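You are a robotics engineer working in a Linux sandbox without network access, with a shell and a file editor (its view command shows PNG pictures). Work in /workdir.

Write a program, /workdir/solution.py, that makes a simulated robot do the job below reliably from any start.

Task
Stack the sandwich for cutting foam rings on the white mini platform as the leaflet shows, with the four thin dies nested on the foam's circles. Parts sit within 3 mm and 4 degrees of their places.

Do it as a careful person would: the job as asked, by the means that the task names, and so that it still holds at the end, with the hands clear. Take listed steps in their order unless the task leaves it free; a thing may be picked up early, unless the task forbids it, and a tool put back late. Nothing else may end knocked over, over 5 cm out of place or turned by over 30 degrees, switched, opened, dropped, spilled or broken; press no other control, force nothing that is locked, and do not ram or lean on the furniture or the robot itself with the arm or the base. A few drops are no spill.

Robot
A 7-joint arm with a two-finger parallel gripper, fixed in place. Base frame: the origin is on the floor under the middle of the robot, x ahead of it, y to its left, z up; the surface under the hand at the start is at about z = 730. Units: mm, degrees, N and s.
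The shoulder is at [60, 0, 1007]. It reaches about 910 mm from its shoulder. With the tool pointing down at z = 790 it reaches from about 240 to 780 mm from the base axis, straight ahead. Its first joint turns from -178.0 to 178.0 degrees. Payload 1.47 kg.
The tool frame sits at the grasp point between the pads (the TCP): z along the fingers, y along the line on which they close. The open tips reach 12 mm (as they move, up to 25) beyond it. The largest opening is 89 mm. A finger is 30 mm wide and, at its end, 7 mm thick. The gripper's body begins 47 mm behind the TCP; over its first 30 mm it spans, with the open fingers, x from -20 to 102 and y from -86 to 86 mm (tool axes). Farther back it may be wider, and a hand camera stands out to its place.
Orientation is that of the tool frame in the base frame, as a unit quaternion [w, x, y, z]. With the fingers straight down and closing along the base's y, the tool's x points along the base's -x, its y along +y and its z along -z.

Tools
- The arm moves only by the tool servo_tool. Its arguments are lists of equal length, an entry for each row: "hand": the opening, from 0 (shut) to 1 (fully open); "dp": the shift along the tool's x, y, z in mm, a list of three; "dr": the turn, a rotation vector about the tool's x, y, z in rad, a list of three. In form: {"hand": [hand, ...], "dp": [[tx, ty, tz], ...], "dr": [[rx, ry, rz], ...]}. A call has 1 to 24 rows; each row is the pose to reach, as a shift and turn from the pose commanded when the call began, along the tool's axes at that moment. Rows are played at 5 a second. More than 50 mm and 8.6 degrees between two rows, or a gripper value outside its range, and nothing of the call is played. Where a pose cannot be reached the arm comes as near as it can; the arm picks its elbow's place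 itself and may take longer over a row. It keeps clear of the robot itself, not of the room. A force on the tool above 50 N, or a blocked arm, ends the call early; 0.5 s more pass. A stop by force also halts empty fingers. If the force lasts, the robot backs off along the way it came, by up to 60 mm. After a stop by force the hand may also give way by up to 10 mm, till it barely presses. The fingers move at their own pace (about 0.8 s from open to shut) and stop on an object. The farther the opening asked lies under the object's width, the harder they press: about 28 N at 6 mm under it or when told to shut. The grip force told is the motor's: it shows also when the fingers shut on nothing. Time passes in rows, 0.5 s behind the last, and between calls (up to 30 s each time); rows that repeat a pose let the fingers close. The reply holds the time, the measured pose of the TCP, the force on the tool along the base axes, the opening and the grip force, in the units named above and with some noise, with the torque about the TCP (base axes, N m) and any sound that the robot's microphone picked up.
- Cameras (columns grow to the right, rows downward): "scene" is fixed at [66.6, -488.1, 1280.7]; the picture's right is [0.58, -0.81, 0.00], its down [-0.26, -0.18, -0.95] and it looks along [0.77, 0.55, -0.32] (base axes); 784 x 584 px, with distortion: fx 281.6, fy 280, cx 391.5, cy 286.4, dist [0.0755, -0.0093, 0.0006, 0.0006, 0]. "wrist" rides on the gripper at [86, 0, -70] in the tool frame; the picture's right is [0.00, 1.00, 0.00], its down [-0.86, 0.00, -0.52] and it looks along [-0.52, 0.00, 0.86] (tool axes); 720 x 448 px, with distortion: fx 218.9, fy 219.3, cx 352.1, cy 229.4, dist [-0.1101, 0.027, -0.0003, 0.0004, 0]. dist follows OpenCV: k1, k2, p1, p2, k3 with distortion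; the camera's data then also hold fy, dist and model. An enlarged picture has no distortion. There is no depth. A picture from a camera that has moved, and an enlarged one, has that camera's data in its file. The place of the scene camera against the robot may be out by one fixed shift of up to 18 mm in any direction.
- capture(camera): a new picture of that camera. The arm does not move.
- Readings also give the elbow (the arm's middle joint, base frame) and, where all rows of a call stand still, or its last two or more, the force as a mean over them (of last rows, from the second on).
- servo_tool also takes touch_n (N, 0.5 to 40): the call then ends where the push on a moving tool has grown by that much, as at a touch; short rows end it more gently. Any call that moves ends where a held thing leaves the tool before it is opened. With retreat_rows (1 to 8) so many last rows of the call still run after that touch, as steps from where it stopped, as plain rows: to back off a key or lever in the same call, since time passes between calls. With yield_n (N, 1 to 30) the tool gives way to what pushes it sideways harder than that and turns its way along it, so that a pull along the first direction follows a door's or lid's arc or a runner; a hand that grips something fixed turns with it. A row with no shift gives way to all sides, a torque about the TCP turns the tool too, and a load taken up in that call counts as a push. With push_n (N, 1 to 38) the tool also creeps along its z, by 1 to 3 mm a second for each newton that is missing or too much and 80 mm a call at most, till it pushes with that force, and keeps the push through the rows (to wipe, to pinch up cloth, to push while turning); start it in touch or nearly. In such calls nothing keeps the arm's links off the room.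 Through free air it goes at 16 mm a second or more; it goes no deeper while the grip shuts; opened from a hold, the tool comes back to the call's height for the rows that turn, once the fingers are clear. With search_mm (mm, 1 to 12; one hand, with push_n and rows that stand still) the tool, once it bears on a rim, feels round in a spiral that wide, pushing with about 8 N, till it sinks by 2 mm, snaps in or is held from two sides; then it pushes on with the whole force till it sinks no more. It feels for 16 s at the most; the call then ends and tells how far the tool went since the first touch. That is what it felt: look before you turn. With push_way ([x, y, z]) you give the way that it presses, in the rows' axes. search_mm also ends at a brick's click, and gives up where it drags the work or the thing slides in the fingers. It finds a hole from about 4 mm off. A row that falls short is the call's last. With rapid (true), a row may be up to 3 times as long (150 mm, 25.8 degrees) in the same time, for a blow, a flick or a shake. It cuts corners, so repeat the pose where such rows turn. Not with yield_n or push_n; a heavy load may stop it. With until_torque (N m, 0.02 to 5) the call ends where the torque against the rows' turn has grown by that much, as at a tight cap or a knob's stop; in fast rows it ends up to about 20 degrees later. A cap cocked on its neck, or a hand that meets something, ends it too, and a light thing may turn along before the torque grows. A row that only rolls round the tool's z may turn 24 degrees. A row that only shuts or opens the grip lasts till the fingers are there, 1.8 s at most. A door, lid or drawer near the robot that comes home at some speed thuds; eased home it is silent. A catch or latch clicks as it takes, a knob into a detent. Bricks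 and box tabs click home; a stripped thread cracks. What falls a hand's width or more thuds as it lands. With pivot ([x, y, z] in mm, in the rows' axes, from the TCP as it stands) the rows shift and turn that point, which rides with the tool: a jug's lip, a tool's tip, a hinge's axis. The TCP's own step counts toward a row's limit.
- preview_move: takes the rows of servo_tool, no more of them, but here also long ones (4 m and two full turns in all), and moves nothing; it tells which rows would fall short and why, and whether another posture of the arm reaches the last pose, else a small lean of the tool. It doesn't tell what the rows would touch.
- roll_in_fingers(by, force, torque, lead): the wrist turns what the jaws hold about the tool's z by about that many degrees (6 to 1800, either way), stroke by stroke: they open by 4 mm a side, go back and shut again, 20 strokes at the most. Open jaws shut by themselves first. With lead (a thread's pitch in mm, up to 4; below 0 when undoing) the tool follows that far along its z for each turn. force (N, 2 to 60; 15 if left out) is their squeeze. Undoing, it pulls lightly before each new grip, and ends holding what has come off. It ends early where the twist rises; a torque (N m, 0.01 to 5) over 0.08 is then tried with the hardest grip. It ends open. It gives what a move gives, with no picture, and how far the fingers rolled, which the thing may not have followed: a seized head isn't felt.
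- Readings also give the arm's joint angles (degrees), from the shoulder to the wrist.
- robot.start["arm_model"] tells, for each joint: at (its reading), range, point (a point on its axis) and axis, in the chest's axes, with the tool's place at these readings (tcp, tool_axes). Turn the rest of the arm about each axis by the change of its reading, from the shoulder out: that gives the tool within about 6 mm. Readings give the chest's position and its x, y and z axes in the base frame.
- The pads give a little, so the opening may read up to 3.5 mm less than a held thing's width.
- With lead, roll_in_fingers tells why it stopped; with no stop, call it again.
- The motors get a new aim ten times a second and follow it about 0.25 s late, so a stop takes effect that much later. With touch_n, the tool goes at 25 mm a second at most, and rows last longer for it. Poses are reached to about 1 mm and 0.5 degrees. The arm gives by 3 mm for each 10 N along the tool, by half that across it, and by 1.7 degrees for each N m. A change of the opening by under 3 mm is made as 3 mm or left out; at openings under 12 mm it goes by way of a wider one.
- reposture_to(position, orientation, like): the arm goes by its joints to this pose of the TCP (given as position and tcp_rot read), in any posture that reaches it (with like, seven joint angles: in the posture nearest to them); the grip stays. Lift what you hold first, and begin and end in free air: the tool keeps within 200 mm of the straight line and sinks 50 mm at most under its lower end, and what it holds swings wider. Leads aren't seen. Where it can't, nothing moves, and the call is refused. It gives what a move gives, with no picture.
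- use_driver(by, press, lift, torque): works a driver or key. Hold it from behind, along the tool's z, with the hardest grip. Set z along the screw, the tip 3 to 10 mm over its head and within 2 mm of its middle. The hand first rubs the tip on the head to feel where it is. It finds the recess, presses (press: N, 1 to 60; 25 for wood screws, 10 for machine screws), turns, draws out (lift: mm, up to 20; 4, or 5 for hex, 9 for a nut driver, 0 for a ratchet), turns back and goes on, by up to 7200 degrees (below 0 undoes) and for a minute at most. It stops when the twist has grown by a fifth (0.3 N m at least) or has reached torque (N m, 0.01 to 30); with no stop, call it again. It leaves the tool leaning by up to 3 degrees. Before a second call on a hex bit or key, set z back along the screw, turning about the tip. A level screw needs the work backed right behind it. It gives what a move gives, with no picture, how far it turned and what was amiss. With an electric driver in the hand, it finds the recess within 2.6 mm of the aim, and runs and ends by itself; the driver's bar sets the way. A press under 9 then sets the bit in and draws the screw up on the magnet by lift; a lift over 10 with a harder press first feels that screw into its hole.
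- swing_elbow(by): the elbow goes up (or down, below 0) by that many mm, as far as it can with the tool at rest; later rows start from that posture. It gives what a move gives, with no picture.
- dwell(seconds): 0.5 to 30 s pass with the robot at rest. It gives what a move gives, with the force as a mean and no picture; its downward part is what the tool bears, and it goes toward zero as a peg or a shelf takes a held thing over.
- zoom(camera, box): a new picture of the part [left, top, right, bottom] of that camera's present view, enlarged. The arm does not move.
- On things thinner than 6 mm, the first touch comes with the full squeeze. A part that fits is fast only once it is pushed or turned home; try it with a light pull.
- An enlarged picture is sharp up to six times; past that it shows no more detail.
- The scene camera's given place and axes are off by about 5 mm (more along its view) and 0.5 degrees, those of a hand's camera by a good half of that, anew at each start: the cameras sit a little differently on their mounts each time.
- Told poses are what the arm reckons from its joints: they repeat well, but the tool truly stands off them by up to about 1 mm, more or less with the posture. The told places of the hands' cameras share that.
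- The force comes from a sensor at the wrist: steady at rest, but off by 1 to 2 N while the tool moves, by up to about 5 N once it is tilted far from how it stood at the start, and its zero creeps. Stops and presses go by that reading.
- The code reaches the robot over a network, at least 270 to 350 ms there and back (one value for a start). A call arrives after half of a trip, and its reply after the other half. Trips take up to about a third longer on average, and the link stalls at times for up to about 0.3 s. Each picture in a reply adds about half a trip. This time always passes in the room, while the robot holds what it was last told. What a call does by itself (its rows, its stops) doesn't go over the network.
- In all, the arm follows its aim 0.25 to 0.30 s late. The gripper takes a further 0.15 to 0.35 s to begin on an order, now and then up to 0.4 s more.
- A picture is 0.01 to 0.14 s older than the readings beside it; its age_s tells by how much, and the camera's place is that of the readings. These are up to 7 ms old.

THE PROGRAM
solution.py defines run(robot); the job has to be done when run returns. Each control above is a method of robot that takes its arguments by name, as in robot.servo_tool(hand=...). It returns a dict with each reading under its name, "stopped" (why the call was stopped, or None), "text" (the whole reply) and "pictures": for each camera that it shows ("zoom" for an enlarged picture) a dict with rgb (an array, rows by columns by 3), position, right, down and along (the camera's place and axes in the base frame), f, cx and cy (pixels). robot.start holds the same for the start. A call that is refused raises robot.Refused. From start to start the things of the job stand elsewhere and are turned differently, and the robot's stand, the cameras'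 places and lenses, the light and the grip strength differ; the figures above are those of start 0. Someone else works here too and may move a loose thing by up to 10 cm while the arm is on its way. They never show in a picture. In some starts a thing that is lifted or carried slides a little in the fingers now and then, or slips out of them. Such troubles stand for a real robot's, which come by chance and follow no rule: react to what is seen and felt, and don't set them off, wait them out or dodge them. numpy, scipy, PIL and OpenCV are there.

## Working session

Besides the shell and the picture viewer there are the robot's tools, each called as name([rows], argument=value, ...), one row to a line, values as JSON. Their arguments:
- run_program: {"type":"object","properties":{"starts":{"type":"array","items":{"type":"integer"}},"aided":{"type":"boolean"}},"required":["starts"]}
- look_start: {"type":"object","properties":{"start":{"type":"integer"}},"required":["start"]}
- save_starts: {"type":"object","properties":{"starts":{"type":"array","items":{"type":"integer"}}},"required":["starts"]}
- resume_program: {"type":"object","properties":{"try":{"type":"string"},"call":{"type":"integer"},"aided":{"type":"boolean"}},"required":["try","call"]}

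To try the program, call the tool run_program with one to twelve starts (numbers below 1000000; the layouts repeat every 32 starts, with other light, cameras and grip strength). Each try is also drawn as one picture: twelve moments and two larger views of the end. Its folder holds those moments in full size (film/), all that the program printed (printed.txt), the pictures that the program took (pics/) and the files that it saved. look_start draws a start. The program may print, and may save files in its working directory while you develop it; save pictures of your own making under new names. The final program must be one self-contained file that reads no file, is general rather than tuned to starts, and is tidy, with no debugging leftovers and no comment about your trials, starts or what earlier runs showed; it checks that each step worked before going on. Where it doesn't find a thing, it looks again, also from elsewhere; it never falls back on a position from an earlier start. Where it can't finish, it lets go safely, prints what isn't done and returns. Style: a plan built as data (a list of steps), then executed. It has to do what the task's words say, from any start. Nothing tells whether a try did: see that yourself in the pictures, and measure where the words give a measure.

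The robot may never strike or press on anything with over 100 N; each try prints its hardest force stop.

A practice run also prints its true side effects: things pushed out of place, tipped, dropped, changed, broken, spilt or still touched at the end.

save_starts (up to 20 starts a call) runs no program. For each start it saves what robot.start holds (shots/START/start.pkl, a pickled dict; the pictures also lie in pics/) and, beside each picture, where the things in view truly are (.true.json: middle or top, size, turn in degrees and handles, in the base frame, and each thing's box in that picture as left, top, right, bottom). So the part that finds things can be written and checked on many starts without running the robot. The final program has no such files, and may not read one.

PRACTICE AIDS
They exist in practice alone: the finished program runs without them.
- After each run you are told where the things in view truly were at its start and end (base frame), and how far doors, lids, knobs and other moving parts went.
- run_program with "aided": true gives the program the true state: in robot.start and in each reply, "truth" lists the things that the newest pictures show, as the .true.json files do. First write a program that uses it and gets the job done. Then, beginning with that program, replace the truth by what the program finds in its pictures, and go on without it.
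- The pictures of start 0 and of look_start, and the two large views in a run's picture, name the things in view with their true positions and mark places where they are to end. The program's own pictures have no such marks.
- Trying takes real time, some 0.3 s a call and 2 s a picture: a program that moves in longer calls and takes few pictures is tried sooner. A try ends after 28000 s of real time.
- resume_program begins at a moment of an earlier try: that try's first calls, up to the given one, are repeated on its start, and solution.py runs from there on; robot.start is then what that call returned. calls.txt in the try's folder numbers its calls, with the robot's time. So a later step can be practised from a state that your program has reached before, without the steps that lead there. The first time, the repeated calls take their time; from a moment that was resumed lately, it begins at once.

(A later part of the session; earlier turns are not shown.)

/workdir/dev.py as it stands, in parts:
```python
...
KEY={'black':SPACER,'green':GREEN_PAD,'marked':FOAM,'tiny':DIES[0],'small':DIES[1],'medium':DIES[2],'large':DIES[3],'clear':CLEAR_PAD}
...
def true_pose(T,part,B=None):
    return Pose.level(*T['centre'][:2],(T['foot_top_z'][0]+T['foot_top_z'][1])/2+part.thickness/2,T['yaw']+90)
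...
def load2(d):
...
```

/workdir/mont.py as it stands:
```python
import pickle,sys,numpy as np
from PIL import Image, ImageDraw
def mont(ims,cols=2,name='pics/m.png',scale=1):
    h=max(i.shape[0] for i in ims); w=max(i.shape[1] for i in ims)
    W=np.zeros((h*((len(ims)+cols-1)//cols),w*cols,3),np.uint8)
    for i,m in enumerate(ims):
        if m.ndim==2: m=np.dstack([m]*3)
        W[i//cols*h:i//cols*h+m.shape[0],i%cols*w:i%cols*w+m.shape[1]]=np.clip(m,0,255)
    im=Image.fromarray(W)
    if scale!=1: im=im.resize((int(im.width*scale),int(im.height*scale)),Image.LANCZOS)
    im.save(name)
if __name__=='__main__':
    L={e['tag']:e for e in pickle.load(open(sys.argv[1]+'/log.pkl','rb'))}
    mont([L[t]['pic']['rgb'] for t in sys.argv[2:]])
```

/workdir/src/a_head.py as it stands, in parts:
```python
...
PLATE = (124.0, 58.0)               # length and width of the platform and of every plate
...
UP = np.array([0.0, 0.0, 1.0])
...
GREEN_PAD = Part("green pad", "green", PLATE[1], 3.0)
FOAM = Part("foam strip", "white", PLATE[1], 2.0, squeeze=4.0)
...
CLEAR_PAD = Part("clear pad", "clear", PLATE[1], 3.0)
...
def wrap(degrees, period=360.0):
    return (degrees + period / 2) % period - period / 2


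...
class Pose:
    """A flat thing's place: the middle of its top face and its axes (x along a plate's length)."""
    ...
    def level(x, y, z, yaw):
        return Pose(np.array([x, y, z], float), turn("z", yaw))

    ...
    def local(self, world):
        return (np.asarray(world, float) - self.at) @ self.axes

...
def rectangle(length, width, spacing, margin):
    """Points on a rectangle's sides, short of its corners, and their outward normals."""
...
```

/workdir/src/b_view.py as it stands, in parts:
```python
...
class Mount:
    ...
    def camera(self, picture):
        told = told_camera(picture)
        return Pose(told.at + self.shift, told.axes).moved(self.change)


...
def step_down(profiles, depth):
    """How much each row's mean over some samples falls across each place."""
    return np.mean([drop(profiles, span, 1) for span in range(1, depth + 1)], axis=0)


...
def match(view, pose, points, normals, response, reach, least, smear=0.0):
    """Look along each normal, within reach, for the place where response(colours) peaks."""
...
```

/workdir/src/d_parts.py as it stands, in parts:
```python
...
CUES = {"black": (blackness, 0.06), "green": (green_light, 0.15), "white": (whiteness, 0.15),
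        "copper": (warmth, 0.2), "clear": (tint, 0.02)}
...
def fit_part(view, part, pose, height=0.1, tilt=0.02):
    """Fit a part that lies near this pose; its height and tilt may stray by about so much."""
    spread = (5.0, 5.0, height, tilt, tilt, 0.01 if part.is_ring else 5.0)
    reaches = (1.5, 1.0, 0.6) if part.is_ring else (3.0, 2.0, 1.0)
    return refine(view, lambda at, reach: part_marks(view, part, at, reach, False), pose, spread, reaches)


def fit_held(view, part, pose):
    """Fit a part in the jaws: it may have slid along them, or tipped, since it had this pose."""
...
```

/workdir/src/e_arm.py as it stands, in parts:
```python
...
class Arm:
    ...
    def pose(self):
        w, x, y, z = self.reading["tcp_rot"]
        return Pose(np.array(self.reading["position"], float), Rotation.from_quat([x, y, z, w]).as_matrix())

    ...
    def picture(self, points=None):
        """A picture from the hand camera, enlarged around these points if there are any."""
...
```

View /workdir/pics/m.png

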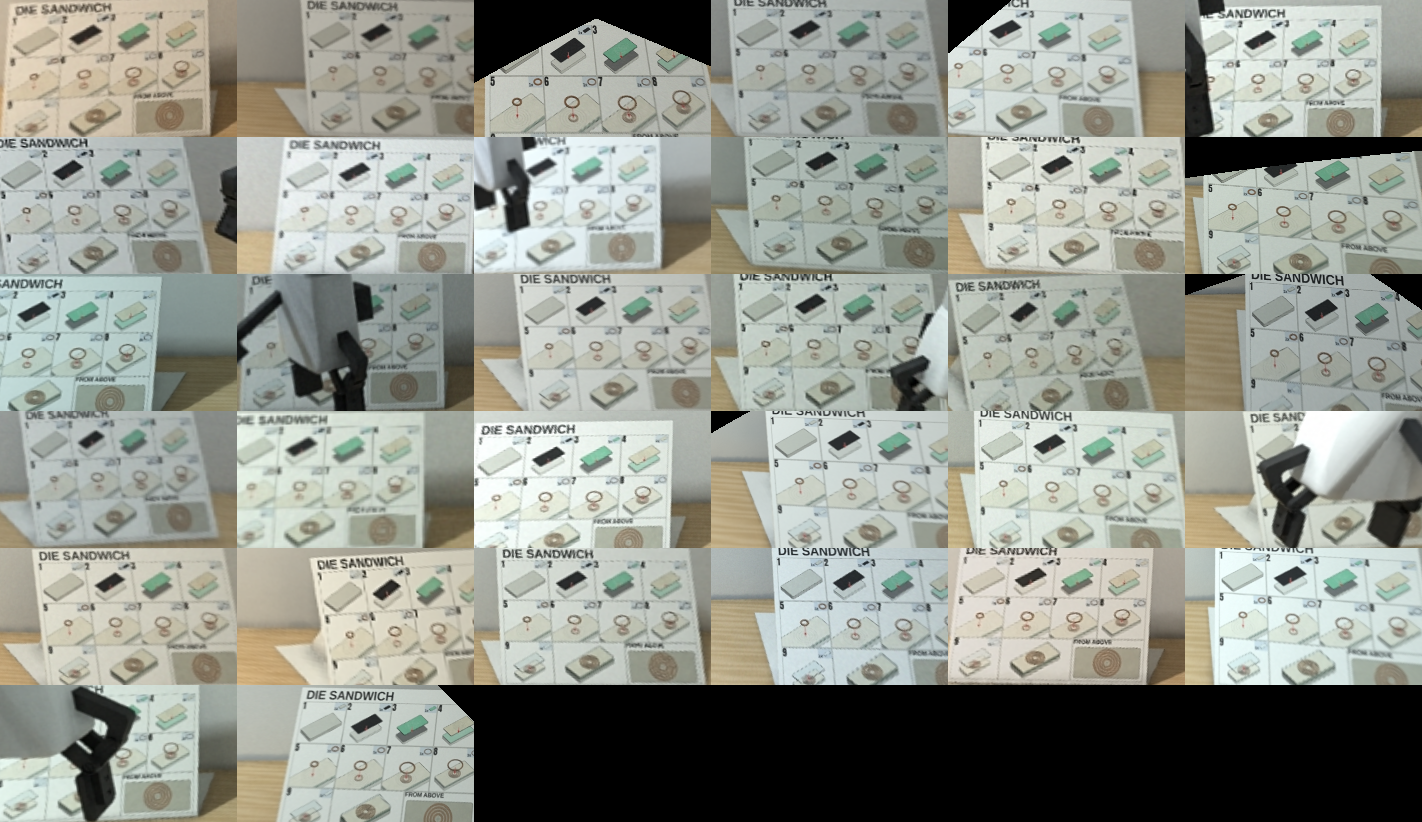

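```bash
cd /workdir; cat > t10.py <<'E'
from dev import *
L,V,B,P=load2('runs/015_start63')
a=V(17); b=V(173)
im=[a.picture['rgb'],b.picture['rgb']]
Image.fromarray(np.vstack(im)).save('pics/m.png')
E
python t10.py
```

```text
(no output)
```

View /workdir/pics/m.png

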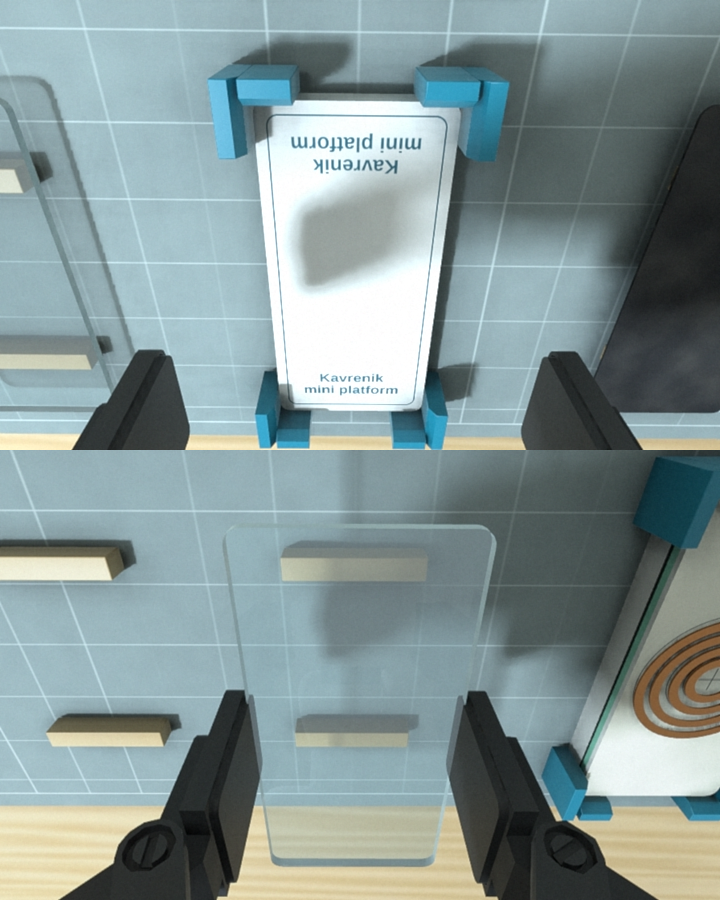

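```bash
cd /workdir; grep -h -E "fit_(held|part) #[0-9]+ clear" runs/014_*/out.txt | cut -c1-200; grep -h -E "fit_held #[0-9]+ (black)" runs/014_*/out.txt | cut -c1-200;  grep -h -A8 "lay_plate  green" runs/014_start1[4-6]/out.txt | cut -c1-200 | grep -E "held|feel"
```

```text
    fit_part #149 clear <0.1 125.2 z759.0 y-0.0 t0.0> -> [0.65 <-0.6 125.2 z758.8 y-0.1 t0.0>] TRUE<0.0 125.0 z759.0 y-0.1 t0.0>t0
    fit_held #155 clear <-0.9 125.1 z793.6 y-0.1 t0.2> -> [0.95 <-2.0 125.2 z791.8 y-0.2 t1.0>] TRUE<0.0 125.0 z794.0 y-0.1 t0.0>t0
    fit_part #147 clear <-0.7 124.1 z759.5 y-0.1 t0.0> -> [0.55 <-0.8 124.8 z759.5 y-0.1 t0.0>] TRUE<0.1 125.5 z759.0 y-0.1 t0.0>t0
    fit_held #153 clear <-0.7 124.4 z794.0 y-0.1 t0.1> -> [0.93 <-2.0 124.3 z792.6 y-0.0 t0.9>] TRUE<0.1 124.5 z794.0 y-0.1 t0.0>t0
    fit_part #157 clear <-0.4 125.1 z759.5 y0.1 t0.0> -> [0.50 <-0.5 125.0 z759.4 y0.1 t0.0>] TRUE<-0.1 124.8 z759.0 y0.0 t0.0>t0
    fit_held #163 clear <-1.4 125.2 z794.3 y0.1 t0.0> -> [0.89 <-2.3 125.6 z793.1 y-0.1 t0.8>] TRUE<-1.1 124.8 z794.0 y0.0 t0.0>t0
    fit_part #155 clear <1.2 124.7 z758.8 y-0.0 t0.0> -> [0.53 <0.5 124.9 z758.8 y-0.1 t0.0>] TRUE<0.1 125.7 z759.0 y-0.1 t0.0>t0
    fit_held #161 clear <-0.0 125.0 z793.2 y-0.1 t0.0> -> [0.93 <-2.3 125.4 z791.5 y-0.2 t0.9>] TRUE<-0.6 125.0 z794.0 y-0.1 t0.0>t0
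    fit_part #155 clear <0.0 124.8 z759.2 y-0.0 t0.0> -> [0.61 <-1.2 124.9 z759.0 y-0.1 t0.0>] TRUE<-0.3 125.5 z759.0 y0.1 t0.0>t0
    fit_held #161 clear <-0.8 124.2 z794.6 y-0.1 t0.1> -> [0.85 <-1.6 124.4 z793.0 y-0.1 t0.6>] TRUE<-0.3 124.5 z794.0 y0.1 t0.0>t0
    fit_part #151 clear <1.1 125.2 z760.1 y0.0 t0.0> -> [0.72 <0.6 125.1 z760.0 y-0.1 t0.0>] TRUE<-0.1 125.7 z759.0 y-0.1 t0.0>t0
    fit_held #157 clear <0.3 125.5 z795.2 y-0.1 t0.0> -> [0.85 <-1.2 125.8 z794.3 y0.2 t0.3>] TRUE<-0.1 125.7 z794.5 y-0.1 t0.0>t0
    fit_held #25 black <-0.5 -125.0 z793.9 y0.0 t0.1> -> [1.00 <-0.4 -125.6 z794.0 y0.3 t0.3>] TRUE<-0.4 -125.0 z794.0 y-0.1 t0.0>t0
    fit_held #25 black <-0.2 -125.5 z794.2 y0.1 t0.0> -> [1.00 <-0.5 -125.8 z794.5 y0.3 t0.3>] TRUE<-0.4 -124.5 z794.0 y-0.1 t0.0>t0
    fit_held #25 black <0.2 -125.3 z794.5 y0.2 t0.0> -> [1.00 <0.1 -125.4 z794.3 y0.3 t0.4>] TRUE<0.0 -125.2 z794.0 y0.0 t0.0>t0
    fit_held #25 black <-0.4 -125.0 z794.3 y0.0 t0.1> -> [1.00 <-0.6 -125.1 z794.0 y0.2 t0.2>] TRUE<-0.2 -124.6 z794.5 y-0.1 t0.0>t0
    fit_held #25 black <0.1 -126.1 z794.9 y0.1 t0.0> -> [1.00 <-0.0 -126.4 z794.9 y-0.1 t0.3>] TRUE<0.1 -125.5 z795.0 y0.1 t0.0>t0
    fit_held #25 black <-0.3 -124.3 z795.9 y0.1 t0.1> -> [1.00 <-0.5 -124.6 z796.0 y0.2 t0.1>] TRUE<-0.5 -123.2 z795.0 y-0.1 t0.0>t0
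    fit_held #42 green <0.8 225.2 z794.3 y-0.0 t0.1> -> [0.89 <1.5 224.7 z794.1 y0.1 t0.3>] TRUE<0.2 225.0 z794.0 y-0.1 t0.0>t0
    fit_held #45 green <-0.3 0.6 z778.6 y-0.2 t0.3> -> [0.93 <-0.0 0.1 z777.9 y-0.1 t0.4>] TRUE<-1.2 1.0 z777.0 y-0.1 t0.0>t2
    feel_down  756.99 -> 757.68
    fit_held #40 green <-0.5 224.7 z793.8 y-0.0 t0.0> -> [0.89 <1.4 224.1 z794.3 y0.3 t0.2>] TRUE<0.3 224.5 z793.0 y-0.1 t0.0>t0
    fit_held #43 green <-1.5 -0.2 z778.7 y0.3 t0.3> -> [1.00 <-2.2 0.1 z778.6 y0.3 t0.2>] TRUE<-3.2 0.5 z777.0 y-0.1 t0.0>t0
    fit_held #45 green <0.7 0.4 z778.7 y0.3 t0.2> -> [1.00 <0.6 0.0 z778.6 y0.2 t0.2>] TRUE<-1.2 0.5 z777.0 y-0.1 t0.0>t0
    feel_down  757.53 -> 758.45
    fit_held #40 green <-0.8 225.1 z794.9 y0.1 t0.0> -> [0.89 <0.1 224.9 z795.1 y0.1 t0.2>] TRUE<-1.2 224.8 z794.0 y0.0 t0.0>t0
    fit_held #43 green <0.4 0.0 z779.8 y0.1 t0.2> -> [1.00 <0.2 0.1 z779.7 y0.1 t0.2>] TRUE<-1.0 -0.2 z779.0 y0.0 t0.0>t0
    feel_down  757.49 -> 757.53
```

```bash
cd /workdir; cat > t11.py <<'E'
from dev import *
import re,dev
FR={}
def pm(view, part, pose, reach, held):
    points, normals = rectangle(*PLATE, 2.5, 6.0)
    if held:
        behind_finger = (np.abs(points[:, 1]) > part.width / 2 - 1.5) & (np.abs(points[:, 0] + 10.0) < 35.0)
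        points, normals = points[~behind_finger], normals[~behind_finger]
    wall_shows = np.sum((pose.local(view.camera.at) - points) * normals, axis=1) > 0
    points = points - np.outer(np.where(wall_shows,FR['a'],FR['b']), UP) * part.thickness
    cue, contrast = CUES[part.look]
    depth = 10 if part.is_faint else 3
    return match(view, pose, points, normals, lambda rgb: step_down(cue(rgb), depth), reach, 0.5 * contrast, 2.0)
dev.part_marks=pm
cases=[]
for d in sorted(glob.glob('runs/014*')):
    L,V,B,P=load2(d)
    for l in open(d+'/out.txt'):
        m=re.match(r'\s*(fit_held|fit_part) #(\d+) (clear|green|foam|black) <\S+ (\S+)',l)
        if m:
            k={'foam':'marked'}.get(m[3],m[3]); part=KEY[k]; T=true_pose(L[int(m[2])]['truth'][k],part)
            T=Pose.level(*T.at,P.yaw+wrap(T.yaw-P.yaw,180))
            cases.append((m[1]+('S' if abs(float(m[4]))<20 else 'M'),part,V(int(m[2])),T))
for part,grid in ((CLEAR_PAD,[(1,0),(1,.5),(1,1),(.5,.5),(.5,0)]),(GREEN_PAD,[(0,0),(.3,0),(.5,0),(1,0)]),(FOAM,[(0,0),(.5,0),(1,0)])):
  for a,b in grid:
    FR.update(a=a,b=b); out=''
    for kind in ('fit_partM','fit_heldM','fit_heldS','fit_partS'):
        E=[]
        for k,p,v,T in cases:
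            if k==kind and p is part:
                s,q=(fit_held(v,p,T) if 'held' in k else fit_part(v,p,T) if k[-1]=='M' else fit_part(v,p,T,2,2)); E.append([*T.local(q.at)[[0,2]],q.tilt,s])
        if E: out+=f' {kind[4:]} {np.mean(E,0)} sx{np.std(E,0)[0]:.1f}'
    print(part.look,a,b,out)
E
python t11.py
```

```text
clear 1 0  partM [-0.51 -0.07  0.    0.59] sx0.5 heldM [-1.56 -1.38  0.75  0.9 ] sx0.4
clear 1 0.5  partM [-0.76  0.02  0.    0.55] sx1.0 heldM [-1.32 -0.18  1.12  0.93] sx0.3
clear 1 1  partM [-0.27  0.06  0.    0.51] sx0.6 heldM [-0.96  0.74  0.66  0.73] sx0.2
clear 0.5 0.5  partM [-0.56  0.01  0.    0.57] sx1.0 heldM [-0.94 -0.1   1.23  0.94] sx0.3
clear 0.5 0  partM [-0.3  -0.02  0.    0.59] sx0.5 heldM [-1.19 -1.32  0.88  0.93] sx0.4
green 0 0  partM [0.44 0.47 0.01 0.96] sx0.2 heldM [1.08 0.7  0.22 0.88] sx0.3 heldS [1.21 0.9  0.25 0.99] sx0.3 partS [0.64 1.14 0.25 0.96] sx0.5
green 0.3 0  partM [0.29 0.49 0.01 0.98] sx0.2 heldM [0.86 0.66 0.17 0.88] sx0.3 heldS [0.98 0.86 0.19 0.99] sx0.3 partS [0.5  1.11 0.22 0.96] sx0.5
green 0.5 0  partM [0.19 0.53 0.01 1.  ] sx0.2 heldM [0.71 0.63 0.14 0.88] sx0.3 heldS [0.83 0.84 0.15 0.99] sx0.3 partS [0.4  1.1  0.23 0.96] sx0.5
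green 1 0  partM [-0.06  0.48  0.01  1.  ] sx0.2 heldM [0.46 0.58 0.04 0.88] sx0.4 heldS [0.46 0.77 0.09 0.99] sx0.2 partS [0.15 1.06 0.3  0.96] sx0.5
white 0 0  partM [0.29 0.42 0.01 0.98] sx0.2 heldM [0.15 0.53 0.2  0.97] sx0.2 heldS [0.76 0.56 0.22 0.98] sx0.4 partS [0.61 1.15 0.2  0.96] sx0.5
white 0.5 0  partM [0.13 0.46 0.01 1.  ] sx0.2 heldM [-0.11  0.47  0.21  0.97] sx0.2 heldS [0.5  0.51 0.17 0.98] sx0.4 partS [0.44 1.12 0.15 0.96] sx0.5
white 1 0  partM [-0.03  0.44  0.01  1.  ] sx0.2 heldM [-0.38  0.42  0.25  0.97] sx0.2 heldS [0.24 0.46 0.14 0.98] sx0.4 partS [0.28 1.09 0.16 0.96] sx0.5
```

```bash
cd /workdir; sed -i 's/^for part,grid in .*/for part,grid in ((CLEAR_PAD,[(0,1),(0,.5),(.25,.75),(0,.75),(.5,1),(.5,.75)]),):/' t11.py; python t11.py
```

```text
clear 0 1  partM [ 0.2  -0.03  0.    0.54] sx0.4 heldM [-0.17  0.69  0.64  0.7 ] sx0.3
clear 0 0.5  partM [0.02 0.03 0.   0.56] sx0.5 heldM [-0.6  -0.06  1.37  0.95] sx0.2
clear 0.25 0.75  partM [0.19 0.08 0.   0.53] sx0.7 heldM [-0.57  0.38  1.01  0.81] sx0.3
clear 0 0.75  partM [0.32 0.05 0.   0.52] sx0.7 heldM [-0.39  0.4   1.04  0.81] sx0.3
clear 0.5 1  partM [-0.02  0.01  0.    0.53] sx0.5 heldM [-0.57  0.64  0.64  0.68] sx0.2
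clear 0.5 0.75  partM [0.   0.08 0.   0.53] sx0.7 heldM [-0.77  0.34  1.    0.8 ] sx0.2
```

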